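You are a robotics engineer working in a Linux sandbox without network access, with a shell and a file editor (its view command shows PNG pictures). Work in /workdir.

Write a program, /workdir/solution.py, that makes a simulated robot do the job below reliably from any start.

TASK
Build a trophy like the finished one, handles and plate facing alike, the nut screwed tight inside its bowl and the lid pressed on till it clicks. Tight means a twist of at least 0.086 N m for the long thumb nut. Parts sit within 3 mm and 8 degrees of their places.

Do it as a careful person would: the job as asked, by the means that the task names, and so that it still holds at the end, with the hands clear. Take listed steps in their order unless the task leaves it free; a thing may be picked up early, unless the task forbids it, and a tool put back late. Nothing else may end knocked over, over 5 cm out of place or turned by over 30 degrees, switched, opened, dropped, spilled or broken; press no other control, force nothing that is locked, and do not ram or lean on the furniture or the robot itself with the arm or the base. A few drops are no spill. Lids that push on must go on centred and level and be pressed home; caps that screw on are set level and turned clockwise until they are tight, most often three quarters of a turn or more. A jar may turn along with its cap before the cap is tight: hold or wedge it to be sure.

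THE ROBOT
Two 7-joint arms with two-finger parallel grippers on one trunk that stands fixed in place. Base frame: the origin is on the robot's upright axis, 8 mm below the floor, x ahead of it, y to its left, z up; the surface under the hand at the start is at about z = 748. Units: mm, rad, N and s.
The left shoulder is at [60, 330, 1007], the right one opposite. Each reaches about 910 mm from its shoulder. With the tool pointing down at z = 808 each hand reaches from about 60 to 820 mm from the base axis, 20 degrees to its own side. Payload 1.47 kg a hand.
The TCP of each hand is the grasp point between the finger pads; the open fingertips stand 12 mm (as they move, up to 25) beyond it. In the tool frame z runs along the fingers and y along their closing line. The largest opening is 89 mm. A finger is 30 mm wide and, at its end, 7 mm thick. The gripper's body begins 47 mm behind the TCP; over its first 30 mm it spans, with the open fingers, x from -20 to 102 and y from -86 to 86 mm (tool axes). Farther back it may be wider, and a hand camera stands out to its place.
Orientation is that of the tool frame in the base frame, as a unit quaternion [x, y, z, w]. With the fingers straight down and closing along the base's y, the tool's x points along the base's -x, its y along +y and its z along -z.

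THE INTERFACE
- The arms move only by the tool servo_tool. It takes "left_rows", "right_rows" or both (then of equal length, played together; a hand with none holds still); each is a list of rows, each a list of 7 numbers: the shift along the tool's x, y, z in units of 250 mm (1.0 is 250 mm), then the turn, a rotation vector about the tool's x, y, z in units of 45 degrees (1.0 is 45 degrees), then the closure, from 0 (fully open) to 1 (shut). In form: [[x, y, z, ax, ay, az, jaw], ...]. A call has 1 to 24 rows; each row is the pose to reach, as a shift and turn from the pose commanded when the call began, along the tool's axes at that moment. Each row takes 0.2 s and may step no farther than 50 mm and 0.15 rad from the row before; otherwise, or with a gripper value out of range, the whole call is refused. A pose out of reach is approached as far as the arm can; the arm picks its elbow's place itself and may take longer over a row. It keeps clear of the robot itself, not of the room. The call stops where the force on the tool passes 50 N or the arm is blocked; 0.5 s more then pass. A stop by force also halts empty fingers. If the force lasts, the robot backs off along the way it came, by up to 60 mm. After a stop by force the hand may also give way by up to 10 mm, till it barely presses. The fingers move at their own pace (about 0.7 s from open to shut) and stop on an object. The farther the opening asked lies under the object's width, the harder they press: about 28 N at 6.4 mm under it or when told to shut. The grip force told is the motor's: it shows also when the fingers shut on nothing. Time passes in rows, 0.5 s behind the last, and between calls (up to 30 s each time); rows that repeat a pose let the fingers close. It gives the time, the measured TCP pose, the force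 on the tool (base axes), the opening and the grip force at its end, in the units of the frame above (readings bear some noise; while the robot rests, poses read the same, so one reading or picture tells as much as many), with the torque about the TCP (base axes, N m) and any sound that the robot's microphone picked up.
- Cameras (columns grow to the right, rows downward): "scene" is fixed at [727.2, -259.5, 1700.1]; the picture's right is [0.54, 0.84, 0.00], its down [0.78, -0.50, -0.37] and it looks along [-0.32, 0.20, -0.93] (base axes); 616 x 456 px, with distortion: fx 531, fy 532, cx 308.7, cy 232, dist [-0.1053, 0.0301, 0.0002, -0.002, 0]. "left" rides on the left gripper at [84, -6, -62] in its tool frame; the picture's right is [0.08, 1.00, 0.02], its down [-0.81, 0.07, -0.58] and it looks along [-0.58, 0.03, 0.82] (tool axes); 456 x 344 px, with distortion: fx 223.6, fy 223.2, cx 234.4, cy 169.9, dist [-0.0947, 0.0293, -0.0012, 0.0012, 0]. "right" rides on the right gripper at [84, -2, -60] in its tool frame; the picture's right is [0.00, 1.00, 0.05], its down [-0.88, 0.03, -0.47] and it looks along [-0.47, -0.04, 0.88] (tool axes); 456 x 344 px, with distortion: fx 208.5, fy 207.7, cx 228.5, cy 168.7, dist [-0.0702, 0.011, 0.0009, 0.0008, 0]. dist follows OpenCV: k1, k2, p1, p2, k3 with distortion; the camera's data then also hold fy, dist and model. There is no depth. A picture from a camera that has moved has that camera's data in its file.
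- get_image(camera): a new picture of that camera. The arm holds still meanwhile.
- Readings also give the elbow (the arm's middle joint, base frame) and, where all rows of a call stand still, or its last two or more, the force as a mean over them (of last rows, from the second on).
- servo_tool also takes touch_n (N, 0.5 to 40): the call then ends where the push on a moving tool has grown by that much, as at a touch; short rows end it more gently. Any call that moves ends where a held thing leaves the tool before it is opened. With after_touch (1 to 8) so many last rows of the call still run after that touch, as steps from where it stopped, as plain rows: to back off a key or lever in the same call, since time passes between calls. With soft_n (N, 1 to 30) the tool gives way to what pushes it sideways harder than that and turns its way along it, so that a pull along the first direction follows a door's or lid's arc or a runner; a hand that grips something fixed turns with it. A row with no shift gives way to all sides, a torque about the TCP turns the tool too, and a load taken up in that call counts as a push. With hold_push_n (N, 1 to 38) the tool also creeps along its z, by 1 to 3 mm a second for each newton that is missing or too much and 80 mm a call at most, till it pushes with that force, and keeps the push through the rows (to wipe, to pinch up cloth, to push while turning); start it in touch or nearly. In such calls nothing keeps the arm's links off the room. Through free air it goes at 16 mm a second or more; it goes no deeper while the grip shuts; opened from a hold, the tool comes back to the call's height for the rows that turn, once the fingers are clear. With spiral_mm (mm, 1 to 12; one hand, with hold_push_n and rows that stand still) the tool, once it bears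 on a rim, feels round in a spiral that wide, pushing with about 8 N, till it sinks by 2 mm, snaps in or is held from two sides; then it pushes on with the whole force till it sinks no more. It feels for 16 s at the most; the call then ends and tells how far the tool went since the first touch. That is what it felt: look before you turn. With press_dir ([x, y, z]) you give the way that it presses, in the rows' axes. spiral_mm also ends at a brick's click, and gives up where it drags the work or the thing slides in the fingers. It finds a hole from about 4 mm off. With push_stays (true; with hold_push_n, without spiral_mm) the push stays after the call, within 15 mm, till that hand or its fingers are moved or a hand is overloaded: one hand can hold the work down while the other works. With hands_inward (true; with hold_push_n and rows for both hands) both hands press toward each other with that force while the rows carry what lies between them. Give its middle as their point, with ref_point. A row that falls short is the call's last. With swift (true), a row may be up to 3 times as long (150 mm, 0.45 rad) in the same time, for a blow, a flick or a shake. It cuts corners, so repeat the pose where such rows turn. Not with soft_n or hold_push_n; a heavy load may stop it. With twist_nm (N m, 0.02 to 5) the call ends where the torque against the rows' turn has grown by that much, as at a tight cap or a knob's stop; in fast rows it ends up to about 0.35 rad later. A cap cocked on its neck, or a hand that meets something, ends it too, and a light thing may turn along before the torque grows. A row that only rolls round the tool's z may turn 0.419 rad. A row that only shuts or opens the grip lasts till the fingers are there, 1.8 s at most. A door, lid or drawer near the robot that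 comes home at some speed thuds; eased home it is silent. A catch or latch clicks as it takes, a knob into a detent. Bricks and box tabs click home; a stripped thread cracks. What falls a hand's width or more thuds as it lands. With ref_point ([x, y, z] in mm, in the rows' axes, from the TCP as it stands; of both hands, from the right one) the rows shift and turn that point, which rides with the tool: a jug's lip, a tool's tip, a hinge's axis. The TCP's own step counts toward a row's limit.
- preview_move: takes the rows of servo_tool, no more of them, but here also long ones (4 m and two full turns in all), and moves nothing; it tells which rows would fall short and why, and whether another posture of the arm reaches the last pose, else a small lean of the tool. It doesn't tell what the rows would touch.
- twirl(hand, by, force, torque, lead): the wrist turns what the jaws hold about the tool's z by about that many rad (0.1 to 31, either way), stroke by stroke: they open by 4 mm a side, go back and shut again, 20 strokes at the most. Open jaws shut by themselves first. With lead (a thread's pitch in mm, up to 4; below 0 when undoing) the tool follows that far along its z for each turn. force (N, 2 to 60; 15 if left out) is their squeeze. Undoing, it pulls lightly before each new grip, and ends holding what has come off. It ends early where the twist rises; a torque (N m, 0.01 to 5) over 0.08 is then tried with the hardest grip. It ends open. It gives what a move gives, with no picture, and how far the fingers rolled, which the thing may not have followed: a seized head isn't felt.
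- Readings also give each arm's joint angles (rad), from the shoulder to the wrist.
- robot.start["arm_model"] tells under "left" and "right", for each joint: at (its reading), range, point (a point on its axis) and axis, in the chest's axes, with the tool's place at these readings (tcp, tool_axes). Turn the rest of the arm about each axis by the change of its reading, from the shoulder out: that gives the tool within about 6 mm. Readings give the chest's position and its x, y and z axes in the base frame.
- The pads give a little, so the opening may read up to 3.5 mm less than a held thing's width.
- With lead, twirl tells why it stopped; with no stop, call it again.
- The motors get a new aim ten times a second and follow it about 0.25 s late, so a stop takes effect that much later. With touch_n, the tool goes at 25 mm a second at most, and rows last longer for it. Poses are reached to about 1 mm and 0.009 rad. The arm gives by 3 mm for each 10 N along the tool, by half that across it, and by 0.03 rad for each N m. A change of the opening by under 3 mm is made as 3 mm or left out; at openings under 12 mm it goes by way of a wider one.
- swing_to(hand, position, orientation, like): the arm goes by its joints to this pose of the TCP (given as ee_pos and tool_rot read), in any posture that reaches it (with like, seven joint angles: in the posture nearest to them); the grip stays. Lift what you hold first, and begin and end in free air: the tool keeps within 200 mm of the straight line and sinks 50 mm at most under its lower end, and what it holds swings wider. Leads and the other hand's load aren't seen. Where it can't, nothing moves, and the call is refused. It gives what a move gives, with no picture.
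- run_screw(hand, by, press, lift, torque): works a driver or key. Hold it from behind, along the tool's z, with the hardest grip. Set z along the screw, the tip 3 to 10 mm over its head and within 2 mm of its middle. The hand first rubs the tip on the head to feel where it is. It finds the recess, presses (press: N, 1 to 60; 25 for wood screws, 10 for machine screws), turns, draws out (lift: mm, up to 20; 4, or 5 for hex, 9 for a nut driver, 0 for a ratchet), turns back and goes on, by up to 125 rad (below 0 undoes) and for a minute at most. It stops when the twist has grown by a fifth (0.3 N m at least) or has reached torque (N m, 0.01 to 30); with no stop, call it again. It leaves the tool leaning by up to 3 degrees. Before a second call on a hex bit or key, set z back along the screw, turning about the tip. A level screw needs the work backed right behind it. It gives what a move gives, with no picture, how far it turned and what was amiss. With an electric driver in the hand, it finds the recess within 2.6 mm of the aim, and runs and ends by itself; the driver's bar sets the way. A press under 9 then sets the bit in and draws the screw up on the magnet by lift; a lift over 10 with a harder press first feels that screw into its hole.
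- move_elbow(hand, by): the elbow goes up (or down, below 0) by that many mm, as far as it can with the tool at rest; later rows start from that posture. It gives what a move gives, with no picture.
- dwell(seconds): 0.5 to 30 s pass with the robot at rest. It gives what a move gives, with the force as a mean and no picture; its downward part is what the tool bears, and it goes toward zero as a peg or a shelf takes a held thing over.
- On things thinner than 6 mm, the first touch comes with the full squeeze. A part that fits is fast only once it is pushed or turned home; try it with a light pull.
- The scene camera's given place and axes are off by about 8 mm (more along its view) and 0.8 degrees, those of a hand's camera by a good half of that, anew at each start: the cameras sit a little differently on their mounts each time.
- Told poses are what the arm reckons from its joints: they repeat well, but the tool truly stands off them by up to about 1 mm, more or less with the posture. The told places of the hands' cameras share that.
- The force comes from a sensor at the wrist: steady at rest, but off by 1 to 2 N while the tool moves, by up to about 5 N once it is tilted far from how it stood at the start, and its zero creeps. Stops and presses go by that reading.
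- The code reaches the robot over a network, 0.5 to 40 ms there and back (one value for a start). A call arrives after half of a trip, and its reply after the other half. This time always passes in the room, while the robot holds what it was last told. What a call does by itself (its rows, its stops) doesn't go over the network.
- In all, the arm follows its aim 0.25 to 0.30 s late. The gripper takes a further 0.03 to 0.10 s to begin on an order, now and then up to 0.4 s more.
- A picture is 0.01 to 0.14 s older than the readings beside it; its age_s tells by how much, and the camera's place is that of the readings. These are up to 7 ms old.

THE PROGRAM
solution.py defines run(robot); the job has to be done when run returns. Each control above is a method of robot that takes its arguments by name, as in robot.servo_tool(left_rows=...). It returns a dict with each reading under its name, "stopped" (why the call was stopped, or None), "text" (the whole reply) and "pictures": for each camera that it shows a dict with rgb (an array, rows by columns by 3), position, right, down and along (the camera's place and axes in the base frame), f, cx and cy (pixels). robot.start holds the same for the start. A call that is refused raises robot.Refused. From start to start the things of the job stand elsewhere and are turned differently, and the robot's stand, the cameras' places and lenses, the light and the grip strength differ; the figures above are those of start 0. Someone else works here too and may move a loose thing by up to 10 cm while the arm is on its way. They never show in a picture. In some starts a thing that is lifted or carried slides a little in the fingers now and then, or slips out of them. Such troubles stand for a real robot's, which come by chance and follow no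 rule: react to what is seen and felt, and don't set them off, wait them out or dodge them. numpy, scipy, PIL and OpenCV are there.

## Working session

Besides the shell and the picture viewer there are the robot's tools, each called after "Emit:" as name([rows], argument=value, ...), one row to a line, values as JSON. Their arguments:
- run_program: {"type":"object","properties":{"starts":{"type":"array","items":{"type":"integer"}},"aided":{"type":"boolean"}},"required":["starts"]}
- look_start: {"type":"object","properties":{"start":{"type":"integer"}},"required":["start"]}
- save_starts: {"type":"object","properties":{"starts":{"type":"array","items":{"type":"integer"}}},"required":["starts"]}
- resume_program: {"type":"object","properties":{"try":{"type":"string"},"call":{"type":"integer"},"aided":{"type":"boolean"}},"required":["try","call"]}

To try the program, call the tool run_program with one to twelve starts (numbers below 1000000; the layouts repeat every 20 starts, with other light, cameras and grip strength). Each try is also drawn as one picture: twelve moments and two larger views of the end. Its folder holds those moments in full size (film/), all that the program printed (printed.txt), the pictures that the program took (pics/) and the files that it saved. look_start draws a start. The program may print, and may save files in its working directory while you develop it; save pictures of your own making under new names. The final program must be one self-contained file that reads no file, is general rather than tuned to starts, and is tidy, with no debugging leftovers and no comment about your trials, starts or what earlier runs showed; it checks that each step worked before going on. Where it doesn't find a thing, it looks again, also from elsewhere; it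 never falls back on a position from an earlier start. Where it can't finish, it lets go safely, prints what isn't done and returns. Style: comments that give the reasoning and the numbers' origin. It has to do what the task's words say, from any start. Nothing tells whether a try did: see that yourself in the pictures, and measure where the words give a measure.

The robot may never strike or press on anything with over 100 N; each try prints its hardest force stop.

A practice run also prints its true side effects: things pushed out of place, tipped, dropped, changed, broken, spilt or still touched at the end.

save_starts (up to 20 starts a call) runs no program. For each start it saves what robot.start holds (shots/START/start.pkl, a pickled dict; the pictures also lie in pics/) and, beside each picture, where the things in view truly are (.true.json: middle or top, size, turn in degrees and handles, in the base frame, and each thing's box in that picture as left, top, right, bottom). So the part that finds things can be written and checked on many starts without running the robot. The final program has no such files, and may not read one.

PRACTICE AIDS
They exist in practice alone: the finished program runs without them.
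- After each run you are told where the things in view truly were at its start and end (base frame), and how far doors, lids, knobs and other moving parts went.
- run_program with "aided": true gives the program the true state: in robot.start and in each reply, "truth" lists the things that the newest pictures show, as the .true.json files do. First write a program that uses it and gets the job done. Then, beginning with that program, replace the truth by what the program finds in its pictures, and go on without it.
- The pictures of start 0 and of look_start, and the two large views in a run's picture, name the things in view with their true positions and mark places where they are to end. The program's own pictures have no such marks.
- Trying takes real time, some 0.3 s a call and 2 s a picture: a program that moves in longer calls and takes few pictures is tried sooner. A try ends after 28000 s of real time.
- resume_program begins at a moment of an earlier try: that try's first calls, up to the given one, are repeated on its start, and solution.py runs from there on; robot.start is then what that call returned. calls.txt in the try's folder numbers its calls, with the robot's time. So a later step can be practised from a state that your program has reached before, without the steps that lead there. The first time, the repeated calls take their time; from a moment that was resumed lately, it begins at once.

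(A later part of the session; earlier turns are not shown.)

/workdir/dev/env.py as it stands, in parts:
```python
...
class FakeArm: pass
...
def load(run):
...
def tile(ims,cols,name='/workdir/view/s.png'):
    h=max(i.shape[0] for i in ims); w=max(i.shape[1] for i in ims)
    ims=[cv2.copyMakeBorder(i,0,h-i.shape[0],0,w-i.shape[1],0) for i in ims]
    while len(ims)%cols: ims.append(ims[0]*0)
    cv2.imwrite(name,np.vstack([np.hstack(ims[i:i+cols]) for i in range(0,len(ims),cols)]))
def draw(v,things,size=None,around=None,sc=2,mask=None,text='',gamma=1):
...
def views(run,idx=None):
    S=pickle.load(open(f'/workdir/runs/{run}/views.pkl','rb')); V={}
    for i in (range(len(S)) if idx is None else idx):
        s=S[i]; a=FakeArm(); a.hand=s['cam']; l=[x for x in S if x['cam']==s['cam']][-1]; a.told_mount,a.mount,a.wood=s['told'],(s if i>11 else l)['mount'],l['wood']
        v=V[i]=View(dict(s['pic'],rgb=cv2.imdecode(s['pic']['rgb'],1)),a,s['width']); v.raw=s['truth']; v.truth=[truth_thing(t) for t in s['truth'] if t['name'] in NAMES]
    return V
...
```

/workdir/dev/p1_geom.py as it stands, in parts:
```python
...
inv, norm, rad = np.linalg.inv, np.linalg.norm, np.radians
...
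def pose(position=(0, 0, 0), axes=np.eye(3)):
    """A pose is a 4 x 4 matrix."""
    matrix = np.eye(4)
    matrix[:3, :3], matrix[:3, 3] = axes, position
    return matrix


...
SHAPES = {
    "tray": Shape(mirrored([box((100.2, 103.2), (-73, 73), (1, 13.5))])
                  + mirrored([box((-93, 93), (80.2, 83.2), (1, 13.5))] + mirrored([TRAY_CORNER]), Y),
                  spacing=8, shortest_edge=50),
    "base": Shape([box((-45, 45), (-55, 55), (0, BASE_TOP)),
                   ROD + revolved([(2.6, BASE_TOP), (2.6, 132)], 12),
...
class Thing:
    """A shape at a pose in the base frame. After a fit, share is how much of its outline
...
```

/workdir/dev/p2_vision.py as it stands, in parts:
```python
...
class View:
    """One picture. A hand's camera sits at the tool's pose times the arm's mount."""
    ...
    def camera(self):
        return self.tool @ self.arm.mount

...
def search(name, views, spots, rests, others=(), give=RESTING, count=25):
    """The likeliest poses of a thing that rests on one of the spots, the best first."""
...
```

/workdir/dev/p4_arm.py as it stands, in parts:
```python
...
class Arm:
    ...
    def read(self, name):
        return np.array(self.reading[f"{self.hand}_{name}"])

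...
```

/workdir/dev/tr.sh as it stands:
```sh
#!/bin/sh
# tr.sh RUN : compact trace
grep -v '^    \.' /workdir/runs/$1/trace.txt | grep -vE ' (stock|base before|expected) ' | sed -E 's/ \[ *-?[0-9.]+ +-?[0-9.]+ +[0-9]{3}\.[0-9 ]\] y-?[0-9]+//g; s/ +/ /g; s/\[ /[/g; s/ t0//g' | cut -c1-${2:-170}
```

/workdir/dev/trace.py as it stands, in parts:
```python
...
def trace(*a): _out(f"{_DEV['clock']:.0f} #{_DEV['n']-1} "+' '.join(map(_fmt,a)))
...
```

Emit:
run_program(starts=[100,101,102,103,104,107,109,111,112,119], aided=true)

```text
start 100: the program ran to its end; ended at 1120 s after 532 calls; force stops 0; side effects: none; picture: runs/024_start100/film.png
truly, at the start (base frame, mm): marble trophy base middle [603.0, -88.0, 811.0], turned -99.0 degrees; trophy plate middle [500.0, -176.0, 757.0], turned -170.0 degrees; trophy plinth middle [450.0, -261.0, 748.0], turned -85.0 degrees; trophy collar middle [521.0, -303.0, 745.0], turned -66.0 degrees; trophy column middle [569.0, -240.0, 762.0], turned -73.0 degrees; trophy collar middle [583.0, 75.0, 745.0], turned -75.0 degrees; trophy stem middle [591.0, 134.0, 753.0], turned -155.0 degrees; trophy bowl middle [510.0, 115.0, 759.0], turned -132.0 degrees; long thumb nut middle [552.0, 209.0, 749.0], turned -40.0 degrees; star lid middle [466.0, -424.0, 767.0], turned 21.0 degrees; blue trophy parts tray middle [543.0, 158.0, 744.0], turned 81.0 degrees; red trophy parts tray middle [499.0, -251.0, 746.0], turned 56.0 degrees; finished trophy middle [655.0, 378.0, 846.0], turned -84.0 degrees; paint brush middle [637.0, -316.0, 742.0], turned 74.0 degrees
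truly, at the end (base frame, mm): marble trophy base middle [602.0, -87.0, 811.0], turned -99.0 degrees; trophy plate middle [560.0, -81.0, 783.0], turned -99.0 degrees; trophy plinth middle [616.0, -90.0, 774.0], turned 171.0 degrees; trophy collar middle [616.0, -90.0, 785.0], turned -87.0 degrees; trophy column middle [616.0, -90.0, 810.0], turned -98.0 degrees; trophy collar middle [616.0, -90.0, 835.0], turned 169.0 degrees; trophy stem middle [616.0, -90.0, 851.0], turned 72.0 degrees; trophy bowl middle [616.0, -89.0, 881.0], turned 80.0 degrees; long thumb nut middle [548.0, 207.0, 749.0], turned -125.0 degrees; star lid middle [466.0, -424.0, 767.0], turned 21.0 degrees
Setback with the stem: the stem isn't where it was
Setback with the nut: the base isn't where it was
Setback with the nut: the base isn't where it was
Setback with the nut: the base isn't where it was
Setback with the nut: the base isn't where it was
Setback with the nut: the base isn't where it was
Not done, still to be fitted: nut, lid
clock 1120 real 1440 pics 142

start 101: the program ran to its end; ended at 820 s after 340 calls; force stops 0; side effects: none; picture: runs/024_start101/film.png
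truly, at the start (base frame, mm): marble trophy base middle [624.0, -101.0, 812.0], turned -5.0 degrees; trophy plate middle [516.0, -262.0, 758.0], turned 145.0 degrees; trophy plinth middle [506.0, -158.0, 749.0], turned -171.0 degrees; trophy collar middle [412.0, -175.0, 746.0], turned 67.0 degrees; trophy column middle [419.0, -284.0, 763.0], turned -67.0 degrees; trophy collar middle [512.0, 245.0, 746.0], turned 39.0 degrees; trophy stem middle [540.0, 149.0, 754.0], turned -150.0 degrees; trophy bowl middle [594.0, 209.0, 760.0], turned -93.0 degrees; long thumb nut middle [472.0, -397.0, 746.0], turned -9.0 degrees; star lid middle [612.0, 113.0, 773.0], turned -128.0 degrees; red trophy parts tray middle [470.0, -232.0, 747.0], turned -83.0 degrees; paint brush middle [610.0, -299.0, 744.0], turned 83.0 degrees; paint brush middle [648.0, -295.0, 744.0], turned 81.0 degrees; blue trophy parts tray middle [567.0, 168.0, 745.0], turned -90.0 degrees; ink pad middle [725.0, -416.0, 746.0], turned 119.0 degrees; blunt pencil middle [569.0, -571.0, 742.0], turned 71.0 degrees
truly, at the end (base frame, mm): marble trophy base middle [625.0, -100.0, 812.0], turned -5.0 degrees; trophy plate middle [620.0, -142.0, 784.0], turned -5.0 degrees; trophy plinth middle [626.0, -87.0, 775.0], turned 84.0 degrees; trophy collar middle [626.0, -86.0, 786.0], turned 127.0 degrees; trophy collar middle [627.0, -87.0, 836.0], turned 77.0 degrees; trophy bowl middle [627.0, -86.0, 882.0], turned -7.0 degrees; long thumb nut middle [626.0, -86.0, 895.0], turned -92.0 degrees; star lid middle [627.0, -86.0, 925.0], turned 174.0 degrees
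truly, parts that move: shavings drawer slides from 0 (shut) to 60 (open) mm: 0 at the start, 0 to 0 on the way, 0 at the end
Setback with the plinth: the hand met something on its way to the plinth
Setback with the plinth: the plinth isn't where it was
The trophy is built: the nut is tight and the lid has clicked.
clock 820 real 1394 pics 73

start 102: the program ran to its end; ended at 1112 s after 522 calls; force stops 0; side effects: none; picture: runs/024_start102/film.png
truly, at the start (base frame, mm): marble trophy base middle [471.0, 63.0, 818.0], turned -14.0 degrees; trophy plate middle [550.0, -146.0, 763.0], turned 159.0 degrees; trophy plinth middle [520.0, -60.0, 754.0], turned 112.0 degrees; trophy collar middle [433.0, -104.0, 751.0], turned 148.0 degrees; trophy column middle [478.0, -148.0, 768.0], turned -103.0 degrees; trophy collar middle [328.0, 308.0, 751.0], turned -75.0 degrees; trophy stem middle [343.0, 235.0, 759.0], turned -14.0 degrees; trophy bowl middle [414.0, 288.0, 765.0], turned 147.0 degrees; long thumb nut middle [379.0, 194.0, 755.0], turned 56.0 degrees; star lid middle [539.0, -295.0, 774.0], turned 101.0 degrees; red trophy parts tray middle [499.0, -127.0, 752.0], turned -74.0 degrees; blue trophy parts tray middle [390.0, 258.0, 750.0], turned -81.0 degrees; paint brush middle [632.0, -88.0, 749.0], turned 119.0 degrees; finished trophy middle [443.0, 509.0, 852.0], turned -93.0 degrees; paint brush middle [698.0, -136.0, 749.0], turned 110.0 degrees
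truly, at the end (base frame, mm): marble trophy base middle [471.0, 63.0, 818.0], turned -14.0 degrees; trophy plate middle [461.0, 23.0, 789.0], turned -14.0 degrees; trophy plinth middle [475.0, 77.0, 780.0], turned -14.0 degrees; trophy collar middle [475.0, 78.0, 791.0], turned 19.0 degrees; trophy bowl middle [475.0, 78.0, 887.0], turned 166.0 degrees; long thumb nut middle [422.0, 251.0, 755.0], turned 144.0 degrees; star lid middle [539.0, -295.0, 774.0], turned 101.0 degrees; finished trophy middle [443.0, 509.0, 852.0], turned -93.0 degrees; blue trophy parts tray middle [390.0, 258.0, 750.0], turned -81.0 degrees
truly, parts that move: glue gun stand switch turns from -12 (shut) to 12 (open) degrees: -12 at the start, -12 to -12 on the way, -12 at the end
Setback with the nut: the nut isn't where it was
Setback with the nut: the base isn't where it was
Setback with the nut: the base isn't where it was
Setback with the nut: the base isn't where it was
Setback with the nut: the base isn't where it was
Setback with the nut: the base isn't where it was
Not done, still to be fitted: nut, lid
clock 1112 real 1407 pics 139

start 103: the program ran to its end; ended at 1664 s after 718 calls; force stops 0; side effects: none; picture: runs/024_start103/film.png
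truly, at the start (base frame, mm): marble trophy base middle [489.0, -22.0, 815.0], turned 56.0 degrees; trophy plate middle [561.0, 132.0, 761.0], turned -178.0 degrees; trophy plinth middle [585.0, 246.0, 752.0], turned -167.0 degrees; trophy collar middle [515.0, 227.0, 749.0], turned -12.0 degrees; trophy column middle [503.0, 161.0, 766.0], turned -114.0 degrees; trophy collar middle [489.0, -156.0, 749.0], turned 25.0 degrees; trophy stem middle [466.0, -250.0, 757.0], turned -5.0 degrees; trophy bowl middle [560.0, -184.0, 763.0], turned 128.0 degrees; long thumb nut middle [522.0, -390.0, 749.0], turned 167.0 degrees; star lid middle [533.0, -318.0, 775.0], turned -102.0 degrees; blue trophy parts tray middle [517.0, -241.0, 748.0], turned -102.0 degrees; paint brush middle [639.0, -262.0, 746.0], turned 85.0 degrees; paint brush middle [664.0, -264.0, 746.0], turned 88.0 degrees; red trophy parts tray middle [539.0, 188.0, 750.0], turned -100.0 degrees; blunt pencil middle [580.0, -536.0, 745.0], turned 49.0 degrees; blunt pencil middle [653.0, -534.0, 745.0], turned 84.0 degrees
truly, at the end (base frame, mm): marble trophy base middle [485.0, -19.0, 815.0], turned 55.0 degrees; trophy plate middle [520.0, -42.0, 787.0], turned 55.0 degrees; trophy plinth middle [473.0, -11.0, 778.0], turned -35.0 degrees; trophy collar middle [473.0, -11.0, 789.0], turned 9.0 degrees; trophy column middle [473.0, -11.0, 814.0], turned -53.0 degrees; trophy collar middle [474.0, -11.0, 839.0], turned -39.0 degrees; trophy stem middle [474.0, -11.0, 855.0], turned 65.0 degrees; trophy bowl middle [474.0, -11.0, 885.0], turned 55.0 degrees; long thumb nut middle [474.0, -11.0, 898.0], turned -52.0 degrees; star lid middle [474.0, -11.0, 927.0], turned -125.0 degrees
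truly, parts that move: shavings drawer slides from 0 (shut) to 60 (open) mm: 0 at the start, 0 to 0 on the way, 0 at the end; glue gun stand switch turns from -12 (shut) to 12 (open) degrees: -12 at the start, -12 to -12 on the way, -12 at the end
Setback with the plate: the plate doesn't go down to its place
Setback with the nut: the nut doesn't go down to its place
Setback with the nut: the nut doesn't go down to its place
Setback with the nut: the nut doesn't go down to its place
Setback with the nut: the nut doesn't go down to its place
The trophy is built: the nut is tight and the lid has clicked.
clock 1664 real 2857 pics 159

start 104: the program ran to its end; ended at 1057 s after 522 calls; force stops 0; side effects: none; picture: runs/024_start104/film.png
truly, at the start (base frame, mm): marble trophy base middle [423.0, 71.0, 807.0], turned -130.0 degrees; trophy plate middle [480.0, -185.0, 752.0], turned 14.0 degrees; trophy plinth middle [489.0, -108.0, 743.0], turned 25.0 degrees; trophy collar middle [403.0, -84.0, 740.0], turned -95.0 degrees; trophy column middle [392.0, -183.0, 757.0], turned -162.0 degrees; trophy collar middle [418.0, 365.0, 740.0], turned 161.0 degrees; trophy stem middle [399.0, 294.0, 748.0], turned -82.0 degrees; trophy bowl middle [488.0, 351.0, 754.0], turned 9.0 degrees; long thumb nut middle [439.0, -283.0, 740.0], turned 11.0 degrees; star lid middle [459.0, 269.0, 767.0], turned 84.0 degrees; blue trophy parts tray middle [444.0, 309.0, 739.0], turned -104.0 degrees; red trophy parts tray middle [458.0, -133.0, 741.0], turned -95.0 degrees; paint brush middle [603.0, -123.0, 738.0], turned 91.0 degrees; award card middle [718.0, 116.0, 734.0], turned -88.0 degrees; blunt pencil middle [550.0, -441.0, 736.0], turned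 41.0 degrees; award card middle [718.0, 116.0, 734.0], turned -90.0 degrees
truly, at the end (base frame, mm): marble trophy base middle [423.0, 71.0, 807.0], turned -130.0 degrees; trophy plate middle [390.0, 97.0, 778.0], turned -130.0 degrees; trophy plinth middle [434.0, 62.0, 769.0], turned 50.0 degrees; trophy collar middle [434.0, 62.0, 780.0], turned -16.0 degrees; trophy column middle [434.0, 62.0, 805.0], turned 78.0 degrees; trophy collar middle [434.0, 62.0, 830.0], turned 45.0 degrees; trophy stem middle [434.0, 62.0, 846.0], turned -132.0 degrees; trophy bowl middle [434.0, 62.0, 876.0], turned -129.0 degrees; long thumb nut middle [438.0, -277.0, 740.0], turned -76.0 degrees; star lid middle [459.0, 269.0, 767.0], turned 84.0 degrees; finished trophy middle [539.0, 541.0, 841.0], turned -94.0 degrees; blue trophy parts tray middle [444.0, 309.0, 739.0], turned -104.0 degrees; blunt pencil middle [550.0, -441.0, 736.0], turned 41.0 degrees
truly, parts that move: glue gun stand switch turns from -12 (shut) to 12 (open) degrees: -12 at the start, -12 to -12 on the way, -12 at the end; sharpener crank turns from 0 (shut) to 360 (open) degrees: -0 at the start, -0 to -0 on the way, -0 at the end; shavings drawer slides from 0 (shut) to 60 (open) mm: 0 at the start, 0 to 0 on the way, 0 at the end
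Setback with the nut: the base isn't where it was
Setback with the nut: the base isn't where it was
Setback with the nut: the base isn't where it was
Setback with the nut: it found no way there; nothing moved
Setback with the nut: the base isn't where it was
Setback with the nut: the base isn't where it was
Not done, still to be fitted: nut, lid
clock 1057 real 1415 pics 138

start 107: the program ran to its end; ended at 641 s after 276 calls; force stops 0; side effects: none; picture: runs/024_start107/film.png
truly, at the start (base frame, mm): marble trophy base middle [568.0, 40.0, 821.0], turned -172.0 degrees; trophy plate middle [543.0, -117.0, 766.0], turned 172.0 degrees; trophy plinth middle [554.0, -172.0, 757.0], turned 71.0 degrees; trophy collar middle [645.0, -170.0, 754.0], turned 164.0 degrees; trophy column middle [626.0, -114.0, 771.0], turned 177.0 degrees; trophy collar middle [608.0, 207.0, 754.0], turned 176.0 degrees; trophy stem middle [627.0, 270.0, 762.0], turned -150.0 degrees; trophy bowl middle [525.0, 233.0, 768.0], turned 161.0 degrees; long thumb nut middle [556.0, 303.0, 758.0], turned 69.0 degrees; star lid middle [610.0, -301.0, 777.0], turned 24.0 degrees; blue trophy parts tray middle [581.0, 264.0, 753.0], turned 80.0 degrees; red trophy parts tray middle [592.0, -140.0, 755.0], turned 93.0 degrees; finished trophy middle [648.0, 514.0, 855.0], turned -102.0 degrees; paint brush middle [726.0, -155.0, 752.0], turned 86.0 degrees; paint brush middle [751.0, -123.0, 752.0], turned 86.0 degrees; blunt pencil middle [671.0, -386.0, 750.0], turned 65.0 degrees
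truly, at the end (base frame, mm): marble trophy base middle [568.0, 39.0, 821.0], turned -173.0 degrees; trophy plate middle [563.0, 81.0, 792.0], turned -173.0 degrees; trophy plinth middle [570.0, 25.0, 783.0], turned 7.0 degrees; trophy collar middle [570.0, 25.0, 844.0], turned 88.0 degrees; trophy column middle [570.0, 25.0, 819.0], turned 103.0 degrees; trophy collar middle [570.0, 26.0, 794.0], turned -84.0 degrees; trophy stem middle [570.0, 25.0, 860.0], turned 48.0 degrees; trophy bowl middle [570.0, 25.0, 890.0], turned -173.0 degrees; long thumb nut middle [570.0, 26.0, 903.0], turned 46.0 degrees; star lid middle [570.0, 25.0, 933.0], turned 8.0 degrees
truly, parts that move: sharpener crank turns from 0 (shut) to 360 (open) degrees: -0 at the start, -0 to -0 on the way, -0 at the end
The trophy is built: the nut is tight and the lid has clicked.
clock 641 real 1176 pics 54

start 109: the program ran to its end; ended at 664 s after 283 calls; force stops 0; side effects: none; picture: runs/024_start109/film.png
truly, at the start (base frame, mm): marble trophy base middle [569.0, -12.0, 816.0], turned 134.0 degrees; trophy plate middle [569.0, 169.0, 762.0], turned 87.0 degrees; trophy plinth middle [631.0, 241.0, 753.0], turned 118.0 degrees; trophy collar middle [558.0, 274.0, 750.0], turned 71.0 degrees; trophy column middle [517.0, 221.0, 767.0], turned -132.0 degrees; trophy collar middle [476.0, -148.0, 750.0], turned 87.0 degrees; trophy stem middle [491.0, -198.0, 758.0], turned 51.0 degrees; trophy bowl middle [557.0, -150.0, 764.0], turned 127.0 degrees; long thumb nut middle [479.0, -377.0, 750.0], turned 122.0 degrees; star lid middle [532.0, -253.0, 776.0], turned 85.0 degrees; blue trophy parts tray middle [511.0, -209.0, 749.0], turned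 -86.0 degrees; red trophy parts tray middle [563.0, 216.0, 751.0], turned -121.0 degrees; paint brush middle [647.0, -254.0, 747.0], turned 80.0 degrees; paint brush middle [672.0, -258.0, 747.0], turned 83.0 degrees; finished trophy middle [607.0, 440.0, 850.0], turned -68.0 degrees; wooden door plaque middle [766.0, -206.0, 748.0], turned 84.0 degrees
truly, at the end (base frame, mm): marble trophy base middle [569.0, -11.0, 816.0], turned 134.0 degrees; trophy plate middle [599.0, 17.0, 788.0], turned 134.0 degrees; trophy plinth middle [560.0, -21.0, 779.0], turned 44.0 degrees; trophy collar middle [560.0, -21.0, 840.0], turned -95.0 degrees; trophy column middle [559.0, -20.0, 815.0], turned 3.0 degrees; trophy collar middle [560.0, -21.0, 790.0], turned -151.0 degrees; trophy stem middle [559.0, -21.0, 856.0], turned -100.0 degrees; trophy bowl middle [560.0, -21.0, 885.0], turned 134.0 degrees; long thumb nut middle [559.0, -21.0, 898.0], turned 105.0 degrees; star lid middle [560.0, -21.0, 928.0], turned 134.0 degrees; blunt pencil middle [558.0, -494.0, 745.0], turned 81.0 degrees; finished trophy middle [607.0, 440.0, 850.0], turned -68.0 degrees
truly, parts that move: sharpener crank turns from 0 (shut) to 360 (open) degrees: -0 at the start, -0 to -0 on the way, -0 at the end
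The trophy is built: the nut is tight and the lid has clicked.
clock 664 real 1218 pics 54

start 111: the program ran to its end; ended at 657 s after 292 calls; force stops 0; side effects: none; picture: runs/024_start111/film.png
truly, at the start (base frame, mm): marble trophy base middle [548.0, -127.0, 809.0], turned -1.0 degrees; trophy plate middle [625.0, -394.0, 754.0], turned -11.0 degrees; trophy plinth middle [624.0, -292.0, 745.0], turned -85.0 degrees; trophy collar middle [562.0, -267.0, 742.0], turned 96.0 degrees; trophy column middle [560.0, -354.0, 759.0], turned 39.0 degrees; trophy collar middle [531.0, 133.0, 742.0], turned -96.0 degrees; trophy stem middle [515.0, 78.0, 750.0], turned 60.0 degrees; trophy bowl middle [616.0, 138.0, 756.0], turned 70.0 degrees; long thumb nut middle [601.0, -500.0, 742.0], turned 112.0 degrees; star lid middle [594.0, 8.0, 769.0], turned -34.0 degrees; blue trophy parts tray middle [572.0, 73.0, 741.0], turned -97.0 degrees; red trophy parts tray middle [592.0, -329.0, 743.0], turned -97.0 degrees
truly, at the end (base frame, mm): marble trophy base middle [548.0, -127.0, 809.0], turned -1.0 degrees; trophy plate middle [546.0, -168.0, 780.0], turned -1.0 degrees; trophy plinth middle [548.0, -113.0, 771.0], turned -91.0 degrees; trophy collar middle [547.0, -112.0, 782.0], turned 113.0 degrees; trophy column middle [547.0, -113.0, 807.0], turned -12.0 degrees; trophy collar middle [547.0, -112.0, 832.0], turned -82.0 degrees; trophy stem middle [548.0, -113.0, 848.0], turned 81.0 degrees; trophy bowl middle [548.0, -113.0, 878.0], turned -2.0 degrees; long thumb nut middle [548.0, -113.0, 891.0], turned -108.0 degrees; star lid middle [548.0, -113.0, 921.0], turned 178.0 degrees
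The trophy is built: the nut is tight and the lid has clicked.
clock 658 real 1191 pics 57

start 112: the program ran to its end; ended at 850 s after 366 calls; force stops 0; side effects: none; picture: runs/024_start112/film.png
truly, at the start (base frame, mm): marble trophy base middle [555.0, 123.0, 819.0], turned -152.0 degrees; trophy plate middle [503.0, 311.0, 764.0], turned -83.0 degrees; trophy plinth middle [462.0, 402.0, 755.0], turned 28.0 degrees; trophy collar middle [411.0, 359.0, 752.0], turned -164.0 degrees; trophy column middle [447.0, 283.0, 769.0], turned -131.0 degrees; trophy collar middle [406.0, -52.0, 752.0], turned -28.0 degrees; trophy stem middle [451.0, -146.0, 760.0], turned -72.0 degrees; trophy bowl middle [482.0, -50.0, 766.0], turned 142.0 degrees; long thumb nut middle [537.0, -113.0, 756.0], turned 31.0 degrees; star lid middle [570.0, -228.0, 775.0], turned -73.0 degrees; blue trophy parts tray middle [485.0, -100.0, 751.0], turned -70.0 degrees; paint brush middle [647.0, -103.0, 750.0], turned 95.0 degrees; red trophy parts tray middle [470.0, 322.0, 753.0], turned -61.0 degrees; paint brush middle [694.0, -70.0, 750.0], turned 101.0 degrees; finished trophy middle [465.0, 567.0, 853.0], turned -109.0 degrees; wooden door plaque middle [800.0, 11.0, 750.0], turned 107.0 degrees
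truly, at the end (base frame, mm): marble trophy base middle [556.0, 123.0, 819.0], turned -152.0 degrees; trophy plate middle [536.0, 160.0, 790.0], turned -152.0 degrees; trophy plinth middle [562.0, 111.0, 781.0], turned 29.0 degrees; trophy collar middle [562.0, 111.0, 792.0], turned -101.0 degrees; trophy column middle [563.0, 111.0, 817.0], turned -174.0 degrees; trophy collar middle [563.0, 110.0, 842.0], turned 160.0 degrees; trophy stem middle [563.0, 110.0, 858.0], turned 144.0 degrees; trophy bowl middle [563.0, 111.0, 888.0], turned 28.0 degrees; star lid middle [563.0, 111.0, 931.0], turned 28.0 degrees; finished trophy middle [465.0, 567.0, 853.0], turned -109.0 degrees; red trophy parts tray middle [470.0, 322.0, 753.0], turned -61.0 degrees
truly, parts that move: glue gun stand switch turns from -12 (shut) to 12 (open) degrees: -12 at the start, -12 to -12 on the way, -12 at the end; sharpener crank turns from 0 (shut) to 360 (open) degrees: -0 at the start, -0 to -0 on the way, -0 at the end
Setback with the plinth: the plinth doesn't go down to its place
The trophy is built: the nut is tight and the lid has clicked.
clock 850 real 1423 pics 76

start 119: the program ran to its end; ended at 794 s after 336 calls; force stops 0; side effects: none; picture: runs/024_start119/film.png
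truly, at the start (base frame, mm): marble trophy base middle [629.0, 160.0, 819.0], turned 53.0 degrees; trophy plate middle [591.0, -9.0, 764.0], turned -150.0 degrees; trophy plinth middle [600.0, -121.0, 755.0], turned 15.0 degrees; trophy collar middle [668.0, -91.0, 752.0], turned 113.0 degrees; trophy column middle [666.0, -25.0, 769.0], turned 60.0 degrees; trophy collar middle [595.0, 328.0, 752.0], turned 158.0 degrees; trophy stem middle [576.0, 391.0, 760.0], turned 169.0 degrees; trophy bowl middle [501.0, 317.0, 766.0], turned -13.0 degrees; long thumb nut middle [564.0, 445.0, 756.0], turned -22.0 degrees; star lid middle [648.0, -218.0, 775.0], turned 34.0 degrees; blue trophy parts tray middle [543.0, 356.0, 751.0], turned 105.0 degrees; red trophy parts tray middle [631.0, -63.0, 753.0], turned 103.0 degrees; paint brush middle [752.0, -59.0, 750.0], turned 97.0 degrees; paint brush middle [788.0, -52.0, 750.0], turned 98.0 degrees; finished trophy middle [556.0, 614.0, 853.0], turned -24.0 degrees; greeting card middle [725.0, 473.0, 745.0], turned -103.0 degrees
truly, at the end (base frame, mm): marble trophy base middle [629.0, 160.0, 819.0], turned 53.0 degrees; trophy plate middle [663.0, 136.0, 790.0], turned 53.0 degrees; trophy plinth middle [618.0, 169.0, 781.0], turned -37.0 degrees; trophy collar middle [618.0, 169.0, 792.0], turned 39.0 degrees; trophy column middle [618.0, 169.0, 817.0], turned 119.0 degrees; trophy collar middle [618.0, 169.0, 842.0], turned -163.0 degrees; trophy stem middle [618.0, 169.0, 858.0], turned -124.0 degrees; trophy bowl middle [618.0, 169.0, 888.0], turned 53.0 degrees; long thumb nut middle [618.0, 169.0, 901.0], turned -123.0 degrees; star lid middle [618.0, 169.0, 931.0], turned 53.0 degrees; finished trophy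 middle [556.0, 614.0, 853.0], turned -24.0 degrees
truly, parts that move: sharpener crank turns from 0 (shut) to 360 (open) degrees: -0 at the start, -0 to -0 on the way, -0 at the end
Setback with the collar: the hand met something on its way to the collar
Setback with the collar: the collar isn't where it was
The trophy is built: the nut is tight and the lid has clicked.
clock 794 real 1363 pics 72
```

```bash
cd /workdir; for s in 100 102 104; do echo == $s; sh dev/tr.sh 024_start$s 150 | awk '/inspect.*nut/{f=1} f' | head -14; done
```

```text
== 100
529 #60 inspect [20.1 2.6] <nut 0.71 t90 E[-0.5 0.8 -1.3] t90>
529 #60 MOVE <nut 0.71 t90 E[-0.5 0.8 -1.3] t90> left 10.73 90.00 32
537 #61 confirm <nut 0.53 t90 E[-0.3 0.9 -1.3] t90> 0.57
543 #62 confirm <nut 0.44 t90 E[-0.3 1.3 -1.3] t90> 0.44
544 #62 gripped 15.50 27.8
555 #63 in hand <nut 0.83 E[0.5 -1.2 -3.2] t1> [-0.1 -0. -2.9]
555 #63 base <base 0.00 E[-1.9 -1.3 -0.9] dy-1> 
555 #63 SETBACK the base isn't where it was
581 #64 base <base 0.63 E[-0.6 -1. -0.9] dy-1> 
581 #64 placed <nut 0.02 E[62.9 -299.1 149.7] t90>
590 #65 base <base 0.67 E[0.7 -0.1 -0.9] dy-1> 
590 #65 placed <nut 0.02 E[64.3 -298.3 143.7] t90>
631 #77 SURVEY 735.72 <tray 0.60 E[-1.9 0.2 -4. ] dy-1> <tray 0.63 E[44.1 409. -4. ] dy24> <base 0.51 E[-0.5 -1.9 -0.9] dy-1>
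663 #79 confirm <nut 0.42 t90 E[0.5 -0.1 -1.3] t90> 0.46
== 102
399 #44 inspect [36.9 1.4] <nut 0.61 t90 E[-46. -64.4 0.7] t90>
399 #44 MOVE <nut 0.61 t90 E[-46. -64.4 0.7] t90> right 10.70 90.00 32
410 #45 confirm <nut 0.05 t90 E[-46.4 -64.4 0.7] t90> 0.06
410 #45 SETBACK the nut isn't where it was
452 #57 SURVEY 743.68 <tray 0.71> <tray 0.59> <base 0.60 E[0. 1.7 0. ] dy-0>
487 #59 confirm <nut 0.46 t90 E[-0.2 -0.5 0.7] t90> 0.52
487 #59 inspect [31.9 1.7] <nut 0.73 t90 E[-0.1 -0.4 0.7] t90>
487 #59 MOVE <nut 0.73 t90 E[-0.1 -0.4 0.7] t90> right 9.85 90.00 32
499 #60 confirm <nut 0.65 t90 E[-0.9 0.5 0.7] t90> 0.70
505 #61 confirm <nut 0.60 t90 E[-0.7 0.7 0.7] t90> 0.63
506 #61 gripped 15.60 27.4
518 #62 in hand <nut 0.76 E[0.4 1. -0.8] t1> [-0.3 0.4 -3. ]
518 #62 base <base 0.00 E[0. 1.7 0. ] dy-0> 
518 #62 SETBACK the base isn't where it was
== 104
489 #58 inspect [23.9 3.4] <nut 0.55 t90 E[0.3 1.2 0.3] t90>
489 #58 MOVE <nut 0.55 t90 E[0.3 1.2 0.3] t90> right 9.59 90.00 32
495 #59 confirm <nut 0.45 t90 E[0.8 1.5 0.3] t90> 0.58
501 #60 confirm <nut 0.54 t90 E[0.3 1.7 0.3] t90> 0.60
502 #60 gripped 16.10 27.6
513 #61 in hand <nut 0.79 E[0.2 -0.4 -1.4]> [0.1 -0.1 -2. ]
513 #61 base <base 0.00 E[0.8 -0.2 -0.3] dy0> 
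513 #61 SETBACK the base isn't where it was
538 #62 base <base 0.63 E[0.8 -0.4 -0.3] dy0> 
538 #62 placed <nut 0.02 E[-6. 346.4 155.3] t90>
543 #63 base <base 0.64 E[0.5 -0.6 -0.3] dy0> 
543 #63 placed <nut 0.07 E[-5.3 345.4 149.3] t90>
585 #75 SURVEY 732.32 <tray 0.66> <tray 0.71> <base 0.64 E[1. -0.3 -0.3] dy0>
617 #77 confirm <nut 0.58 t90 E[-0.7 1.9 0.3] t90> 0.65
```

```bash
cd /workdir && for s in 103; do echo == $s; sh dev/tr.sh 024_start$s 150 | awk '/inspect.*nut/{f=1} f' | head -40; done; for r in 021_start63 021_start64 024_start107 024_start109 024_start101 024_start111 024_start112 024_start119; do echo == $r;  sh dev/tr.sh $r 150 | awk '/MOVE.*nut/{f=1} f' | grep -E "MOVE|in hand|base|CAUGHT|seated" | head -4; done
```

```text
== 103
562 #64 inspect [14. 10.1] <nut 0.57 t90 E[3.4 1.5 -0. ] t90>
562 #64 MOVE <nut 0.57 t90 E[3.4 1.5 -0. ] t90> right 9.55 90.00 32
568 #65 confirm <nut 0.55 t90 E[2.8 1.3 -0. ] t90> 0.58
574 #66 confirm <nut 0.39 t90 E[2.2 1.4 -0. ] t90> 0.46
575 #66 gripped 15.70 27.9
586 #67 in hand <nut 0.59 E[0.4 -0.5 -0.2] t179> [0. -0. -3.]
586 #67 base <base 0.49 E[-0.2 0.3 0.3] dy-0> 
591 #67 CAUGHT 5.44
595 #67 sideways False [3.1 4. 0.1] [0.6 0.2 -0.3]
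613 #67 spiral [-0.7 1.5 4.9]
615 #68 in hand <nut 0.52 E[-0.5 -0.4 -0.3] t179> [-0. 0. -3.]
615 #68 base <base 0.54 E[-0.1 0.5 0.3] dy-0> 
619 #68 CAUGHT 5.29
623 #68 sideways False [3.2 4.3 -0.8] [0.5 0.2 -0.2]
641 #68 spiral [-0.5 1.9 4.5]
643 #69 in hand <nut 0.43 t1 E[-0. -0.2 0.2] t177> [0.2 -0.1 -2. ]
643 #69 base <base 0.58 E[-0. 0.6 0.3] dy-0> 
648 #69 CAUGHT 5.70
651 #69 sideways False [2.7 3.9 -0.1] [0.4 -0.2 -0.1]
669 #69 spiral [-0.2 1.2 5.5]
671 #69 SETBACK the nut doesn't go down to its place
697 #70 base <base 0.66 E[0.1 0.6 0.3] dy0> 
697 #70 placed <nut 0.09 E[-50.3 377.5 155. ] t90>
701 #71 base <base 0.55 E[0.1 0.7 0.3] dy-0> 
701 #71 placed <nut 0.07 E[-49.6 377.2 149. ] t90>
741 #83 SURVEY 740.99 <tray 0.68 E[23. 429.7 -0.8] dy2> <tray 0.65 E[0.6 0.3 -0.8] dy1> <base 0.65 E[-0.2 0.8 0.3] dy0>
773 #85 confirm <nut 0.37 t90 E[1.6 0.9 -0. ] t90> 0.45
773 #85 inspect [10.9 8.9] <nut 0.50 t90 E[2.3 0.7 -0. ] t90>
773 #85 MOVE <nut 0.50 t90 E[2.3 0.7 -0. ] t90> right 8.45 90.00 32
779 #86 confirm <nut 0.45 t90 E[2.5 0.4 -0. ] t90> 0.50
784 #87 confirm <nut 0.40 t90 E[1.5 0.3 -0. ] t90> 0.48
786 #87 gripped 15.70 28.0
797 #88 in hand <nut 0.50 E[-0.5 -0.4 -0.3] t179> [0.2 -0.1 -3. ]
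797 #88 base <base 0.56 E[-0. 0.8 0.3] dy-0> 
802 #88 CAUGHT 5.37
806 #88 sideways False [3.1 3.8 -0.3] [-0.1 0. -0.9]
824 #88 spiral [1.6 -0.5 4.7]
826 #89 in hand <nut 0.52 t1 E[0.2 -0.1 0.6] t180> [0.5 -0.3 -2. ]
826 #89 base <base 0.59 E[0.2 0.8 0.3] dy-0> 
831 #89 CAUGHT 5.87
== 021_start63
501 #60 MOVE <nut 0.66 t90 E[-0.2 0.3 -0.1] t90> right 8.63 -90.00 32
528 #63 in hand <nut 0.77 E[-0. -1.2 -0.2] t1> [0.1 -1.2 -2. ]
528 #63 base <base 0.52 E[0.1 -0.4 -0.8] dy0> 
533 #63 seated [0.1 -0.3 0.6] True
== 021_start64
398 #43 MOVE <nut 0.49 t90 E[-0.3 1.9 -0.1] t90> right 9.66 90.00 32
422 #46 in hand <nut 0.73 E[-0.2 -0.6 -2.3]> [-0.1 0.1 -2. ]
422 #46 base <base 0.63 E[0.5 0.4 -0.7] dy-1> 
428 #46 seated [0.3 -0.6 -1.3] True
== 024_start107
378 #43 MOVE <nut 0.56 t90 E[-0.8 0.2 0.4] t90> left 10.98 -90.00 32
408 #46 in hand <nut 0.57 E[0. 0.2 -1.1] t3> [-0.2 -0.4 -3. ]
408 #46 base <base 0.49 E[0. 0.4 -0.3] dy-0> 
413 #46 seated [-0. -0.1 -1.1] True
== 024_start109
402 #43 MOVE <nut 0.53 t90 E[-0.4 -1.7 -0.9] t90> right 10.06 -90.00 32
431 #46 in hand <nut 0.59 E[0.9 -0.8 0.4]> [0.2 -0.4 1. ]
431 #46 base <base 0.59 E[-0.2 -0.4 -0.6] dy-1> 
437 #46 seated [0.3 -0.9 1.1] True
== 024_start101
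535 #62 MOVE <nut 0.52 t90 E[-0.3 2.5 -0.1] t90> right 10.08 90.00 32
563 #65 in hand <nut 0.78 E[0.6 -1.2 -1.2]> [0. -0.2 -0. ]
563 #65 base <base 0.54 E[0.6 -0.1 0.2] dy-0> 
569 #65 seated [-0.1 -0.6 -0.3] True
== 024_start111
404 #46 MOVE <nut 0.56 t90 E[-2.6 0.2 0.6] t90> right 11.00 -90.00 32
427 #49 in hand <nut 0.70 E[-1.2 0.6 -0.9]> [-0.1 -0.5 0. ]
427 #49 base <base 0.45 E[-1.4 0.2 -0. ] dy0> 
432 #49 seated [0.1 0.6 2.9] True
== 024_start112
568 #64 MOVE <nut 0.68 t90 E[-0.2 1. -0.1] t90> right 5.93 90.00 23
599 #67 in hand <nut 0.80 E[0.8 0. -0.9] t1> [0. -0. -3.]
599 #67 base <base 0.36 E[0.7 0.5 -0.8] dy0> 
604 #67 seated [-0.2 -0.8 -1.3] True
== 024_start119
544 #61 MOVE <nut 0.59 t90 E[-0.5 -0.9 -0.1] t90> left 15.00 -90.00 32
574 #64 in hand <nut 0.63 E[0.6 -0.2 0.5]> [0.2 0.4 1. ]
574 #64 base <base 0.66 E[0. -0. -0.8] dy0> 
580 #64 seated [0.1 0.1 0.4] True
```

```bash
cd /workdir && export OMP_NUM_THREADS=1 OPENBLAS_NUM_THREADS=1; cat dev/t18.py; python3 dev/t18.py 1 024_start100:63 024_start102:62 024_start101:65 024_start103:63 024_start103:64 024_start103:65
```

```text
exec(open('/workdir/dev/env.py').read())
ims=[]
for a in sys.argv[2:]:
    run,i=a.split(':'); i=int(i); v=views(run,[i])[i]; ims.append(draw(v,[],sc=float(sys.argv[1]),text=a))
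tile(ims,min(len(ims),3))
```

View /workdir/view/s.png

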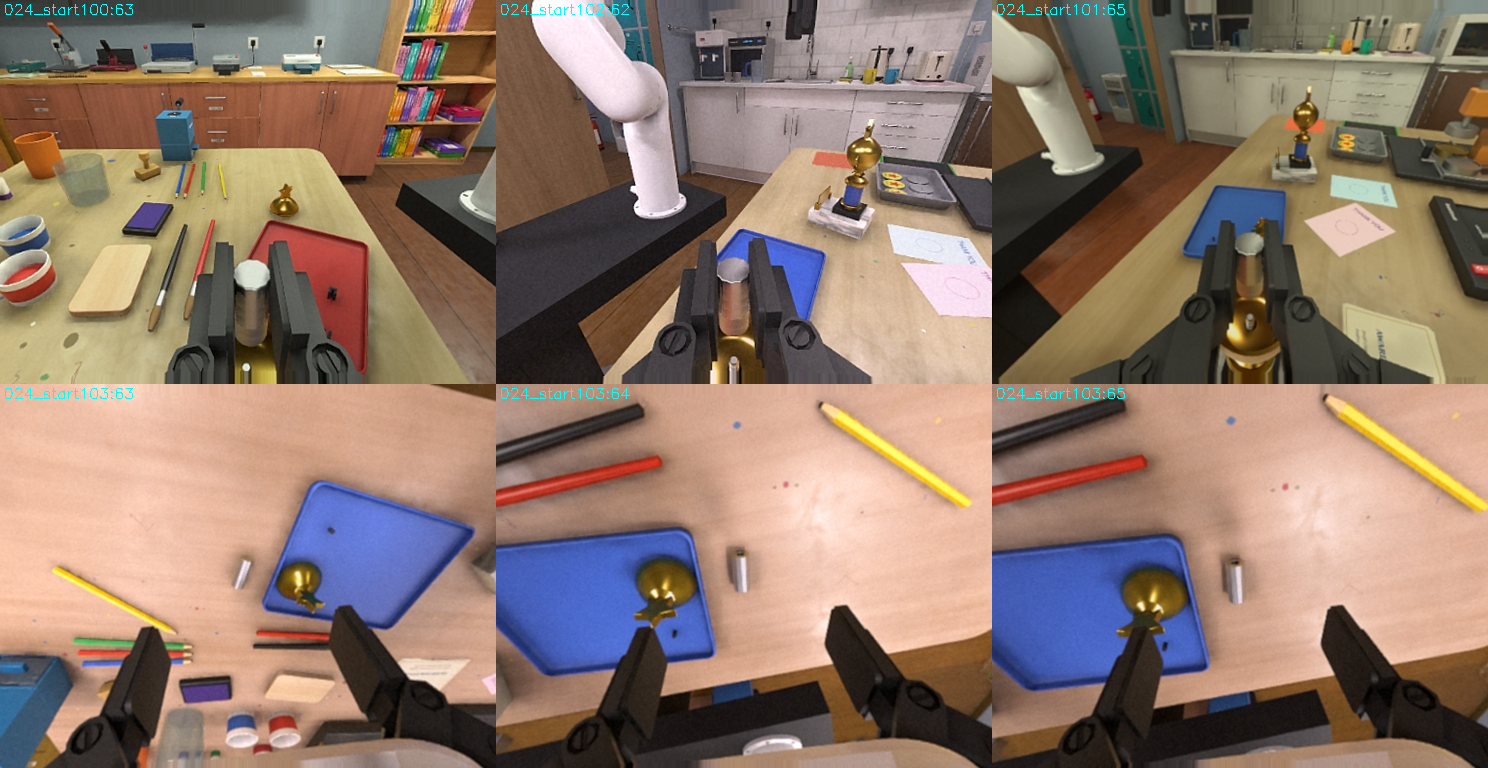

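```bash
cd /workdir && export OMP_NUM_THREADS=1 OPENBLAS_NUM_THREADS=1; grep -h "inspect.*nut" runs/024_start103/trace.txt | head -3; cat > dev/t40.py <<'EOF'
exec(open('/workdir/dev/env.py').read())
# collect nut inspections: views, fitted pose (as decided), and whether it was right
D=[]
for f in sorted(glob.glob('/workdir/runs/0[12]*_start*/trace.txt')):
    run=f.split('/')[-2]
    if int(run[:3])<17: continue
    s=open(f).read()
    for m in re.finditer(r'#(\d+) inspect \[([^\]]*)\] <nut \S+ \[([^\]]*)\] y(-?\d+) t(\d+)',s):
        i=int(m[1]); h=re.search(r'in hand <nut[^\n]*? t(\d+)>',s[m.end():]); nx=re.search(r' inspect ',s[m.end():])
        ok=None if not h or (nx and nx.start()<h.start()) else int(h[1])<90
        if not os.path.exists(f'/workdir/runs/{run}/views.pkl'): continue
        V=views(run,[i-1,i]); D.append(dict(run=run,i=i,marks=m[2],mid=np.array(m[3].split(),float),yaw=float(m[4]),ok=ok,S=[pickle.load(open(f'/workdir/runs/{run}/views.pkl','rb'))[k] for k in (i-1,i)]))
        t=[t for t in V[i].raw if 'nut' in t['name']]
        print(run,i,m[2],ok,m[4],t and (t[0]['yaw'],np.round(D[-1]['mid']-t[0]['centre'],1)))
pickle.dump(D,open('/workdir/dev/nuts.pkl','wb'))
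EOF
python3 dev/t40.py
```

```text
562 #64 inspect [14.  10.1] <nut 0.57 [ 525.4 -388.5  749. ] y-12 t90 E[ 3.4  1.5 -0. ] t90>
773 #85 inspect [10.9  8.9] <nut 0.50 [ 525.3 -388.3  749. ] y-9 t90 E[ 2.3  0.7 -0. ] t90>
986 #106 inspect [7.3 9.8] <nut 0.54 [ 526.6 -385.7  749. ] y-6 t90 E[ 2.6  1.3 -0. ] t90>
017_start40 45  3.1 42.9 True -41 (-129.0, array([-0.5,  1.6, -0.6]))
017_start41 63  4.8 51.5 True -8 (-9.0, array([0. , 1.9, 0.4]))
017_start47 58  3.7 36.9 True 71 (-19.0, array([-0.9,  0. ,  0.2]))
017_start52 46  3.7 40.2 True 27 (119.0, array([-0.7, -0.5,  0.1]))
017_start52 65 39.5  4.3 True 26 (115.0, array([0.2, 0.2, 0.1]))
017_start57 57 25.1  3.  True -211 (60.0, array([ 0.5, -0.4, -0.2]))
017_start58 61  6.8 13.9 True -243 (120.0, array([-1., -1.,  0.]))
017_start59 57  3.1 31.4 None -24 (-109.0, array([ 0.6,  1.6, -0.1]))
017_start59 71 31.6  2.9 None -22 (-109.0, array([ 0.2,  1.1, -0.1]))
017_start59 85  2.5 22.2 None -23 (-109.0, array([ 0.8,  1.3, -0.1]))
017_start59 99  8.7 21.4 None -22 (-109.0, array([-0.3,  1.4, -0.1]))
017_start59 102 27.7  2.2 None -24 (-109.0, array([ 0.9,  1.5, -0.1]))
017_start59 116 21.6  2.8 None -22 (-109.0, array([ 0.4,  1.3, -0.1]))
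017_start59 119 28.9  2.8 None -24 (-109.0, array([ 1. ,  1.7, -0.1]))
017_start59 133 17.8  2.4 None -23 (-109.0, array([ 0.3,  1.5, -0.1]))
018_start41 47  2.4 36.7 True -7 (-9.0, array([-0.9,  2.4,  0.6]))
018_start47 58  3.7 38.6 True 71 (-19.0, array([-0.9, -0.3,  0.5]))
018_start50 43 58.6  1.6 True -178 (178.0, array([-0.8,  0.9, -0.5]))
018_start52 45 39.4  5.1 True 29 (119.0, array([-0.7, -0.7,  0.2]))
018_start53 63  4.1 26.9 None 28 (29.0, array([-1.6,  1. , -0.4]))
018_start53 67 22.1  3.7 None 31 (117.0, array([-0.8, -0.7, -0.4]))
018_start53 83 41.9  3.3 True 23 (104.0, array([ 0.3, -0.5, -0.4]))
018_start56 45 14.9  1.2 True -75 (-78.0, array([-1.3, -0.2, -0.3]))
018_start59 57 25.2  2.5 None -23 (-109.0, array([ 0.9,  1.5, -0.2]))
018_start59 61 30.7  3.  True -202 (71.0, array([ 0.1, -1.1, -0.2]))
019_start22 50  3.7 36.3 True 55 (-34.0, array([-1.1, -0.3, -0.2]))
019_start47 60  2.9 44.5 True 71 (-19.0, array([-0.9, -0.1,  0.1]))
019_start58 103 14.5  6.6 True -241 (120.0, array([-1.4, -1. ,  0. ]))
020_start28 29 19.4  3.9 None -180 (92.0, array([ 0.5, -0.3, -0.4]))
020_start29 29 31.9  3.3 None -237 (122.0, array([-0.2, -1.3,  0.3]))
020_start3 29 22.1  4.  None -190 (167.0, array([ 0.3,  1.4, -0.7]))
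020_start31 29 14.3  3.9 None -247 (112.0, array([ 1.2,  0.4, -0.2]))
021_start63 60 34.2  5.  True -187 (167.0, array([-0.2,  0.3, -0.1]))
021_start64 43 22.4  3.  True 12 (11.0, array([-0.3,  1.9, -0.1]))
021_start65 57  2.7 19.3 None -171 (-177.0, array([ 0.8,  0.9, -0.8]))
021_start65 72 12.2  3.5 True -183 (-177.0, array([ 1.3,  0.1, -0.8]))
021_start68 75 23.  3. True -180 (92.0, array([ 1.4,  0. , -0.3]))
021_start69 43 15.1  2.6 True -236 (122.0, array([ 0.3, -1.7,  0.5]))
021_start75 43  4.9 12.6 None -191 (167.0, array([ 0. ,  1.3, -0.4]))
021_start75 59  4.8 16.1 True -206 (71.0, array([ 1. , -1. , -0.4]))
021_start78 81 7.2 3.9 True -241 (120.0, array([-0.7, -1. , -0.8]))
024_start100 60 20.1  2.6 True -41 (-129.0, array([-0.5,  0.8, -1.3]))
024_start100 79 11.8 41.1 True -41 (-131.0, array([ 0.6,  0. , -1.3]))
024_start100 98  3.3 37.1 True -36 (-128.0, array([ 0.2,  0.7, -1.3]))
024_start100 117 24.6  2.6 True -37 (-125.0, array([-0.8, -0.2, -1.3]))
024_start100 136 31.9  3.  True -35 (-126.0, array([-1.1, -0.1, -1.3]))
024_start101 62  3.6 22.9 True -8 (-9.0, array([-0.3,  2.5, -0.1]))
024_start102 44 36.9  1.4 None 56 (144.0, array([-46. , -64.4,   0.7]))
024_start102 59 31.9  1.7 True 55 (144.0, array([-0.1, -0.4,  0.7]))
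024_start102 78 28.3  2.2 True 53 (143.0, array([0. , 0.1, 0.7]))
024_start102 97 33.4  2.1 True 53 (143.0, array([-0.9, -0.2,  0.7]))
024_start102 116  2.1 28.2 True 54 (142.0, array([0.6, 0.4, 0.7]))
024_start102 135 32.1  1.7 True 55 (143.0, array([-0.2,  0.2,  0.7]))
024_start103 64 14.  10.1 False -12 (167.0, array([3.4, 1.5, 0. ]))
024_start103 85 10.9  8.9 False -9 (78.0, array([2.3, 0.7, 0. ]))
024_start103 106 7.3 9.8 False -6 (83.0, array([2.6, 1.3, 0. ]))
024_start103 127 15.8  7.8 False -6 (84.0, array([3.1, 2.1, 0. ]))
024_start103 148 6.5 6.9 True -186 (83.0, array([2. , 1.6, 0. ]))
024_start104 58 23.9  3.4 True 11 (11.0, array([0.3, 1.2, 0.3]))
024_start104 77  2.7 30.2 True 12 (-78.0, array([-0.6,  1.9,  0.3]))
024_start104 96  2.8 35.9 True 13 (-77.0, array([-0.1,  1.9,  0.3]))
024_start104 115 12.3  1.7 True 14 (-77.0, array([-0.3,  2.9,  0.3]))
024_start104 134 14.8  2.5 True 13 (-75.0, array([-0.9,  1.7,  0.3]))
024_start107 43 28.8  2.3 True 71 (-19.0, array([-0.8,  0.2,  0.4]))
024_start109 43  3.6 10.3 True -239 (122.0, array([-0.4, -1.7, -0.9]))
024_start111 46  3.2 28.  True -249 (112.0, array([-2.6,  0.2,  0.6]))
024_start112 64 44.5  5.4 True 26 (119.0, array([-0.2,  1. , -0.1]))
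024_start119 57  4.1 36.9 None -22 (-109.0, array([ 0.8,  1.5, -0.1]))
024_start119 61 61.9  6.  True -201 (70.0, array([-0.5, -0.9, -0.1]))
```

```bash
cd /workdir && export OMP_NUM_THREADS=1 OPENBLAS_NUM_THREADS=1; cat > dev/t41.py <<'EOF'
exec(open('/workdir/dev/env.py').read())
D=pickle.load(open('/workdir/dev/nuts.pkl','rb'))
def mk(s):
    a=FakeArm(); a.hand=s['cam']; a.told_mount,a.mount,a.wood=s['told'],s['mount'],s['wood']
    return View(dict(s['pic'],rgb=cv2.imdecode(s['pic']['rgb'],1)),a,s['width'])
def nut_of(d):
    # y axis heading = yaw+90, x axis down
    y=np.array([np.cos(rad(d['yaw']+90)),np.sin(rad(d['yaw']+90)),0]); x=-Z
    return Thing('nut',pose(d['mid'],np.c_[x,y,np.cross(x,y)])@pose(-SHAPES['nut'].middle))
if __name__=='__main__':
    ims=[]
    for d in D:
        if f"{d['run']}:{d['i']}" in sys.argv[1:]:
            n=nut_of(d)
            for s in d['S']:
                v=mk(s); ims+=[draw(v,[],180,n.corners,text=f"{d['run'][9:]}:{d['i']} {norm(v.camera[:3,3]-n.middle):.0f}"),draw(v,[n],180,n.corners,text=d['marks'])]
    tile(ims,8)
EOF
python3 dev/t41.py 024_start103:64 024_start103:85 024_start103:148 021_start78:81 024_start109:43 021_start75:43 017_start58:61 024_start100:79 024_start112:64 021_start63:60
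```

```text
(no output)
```

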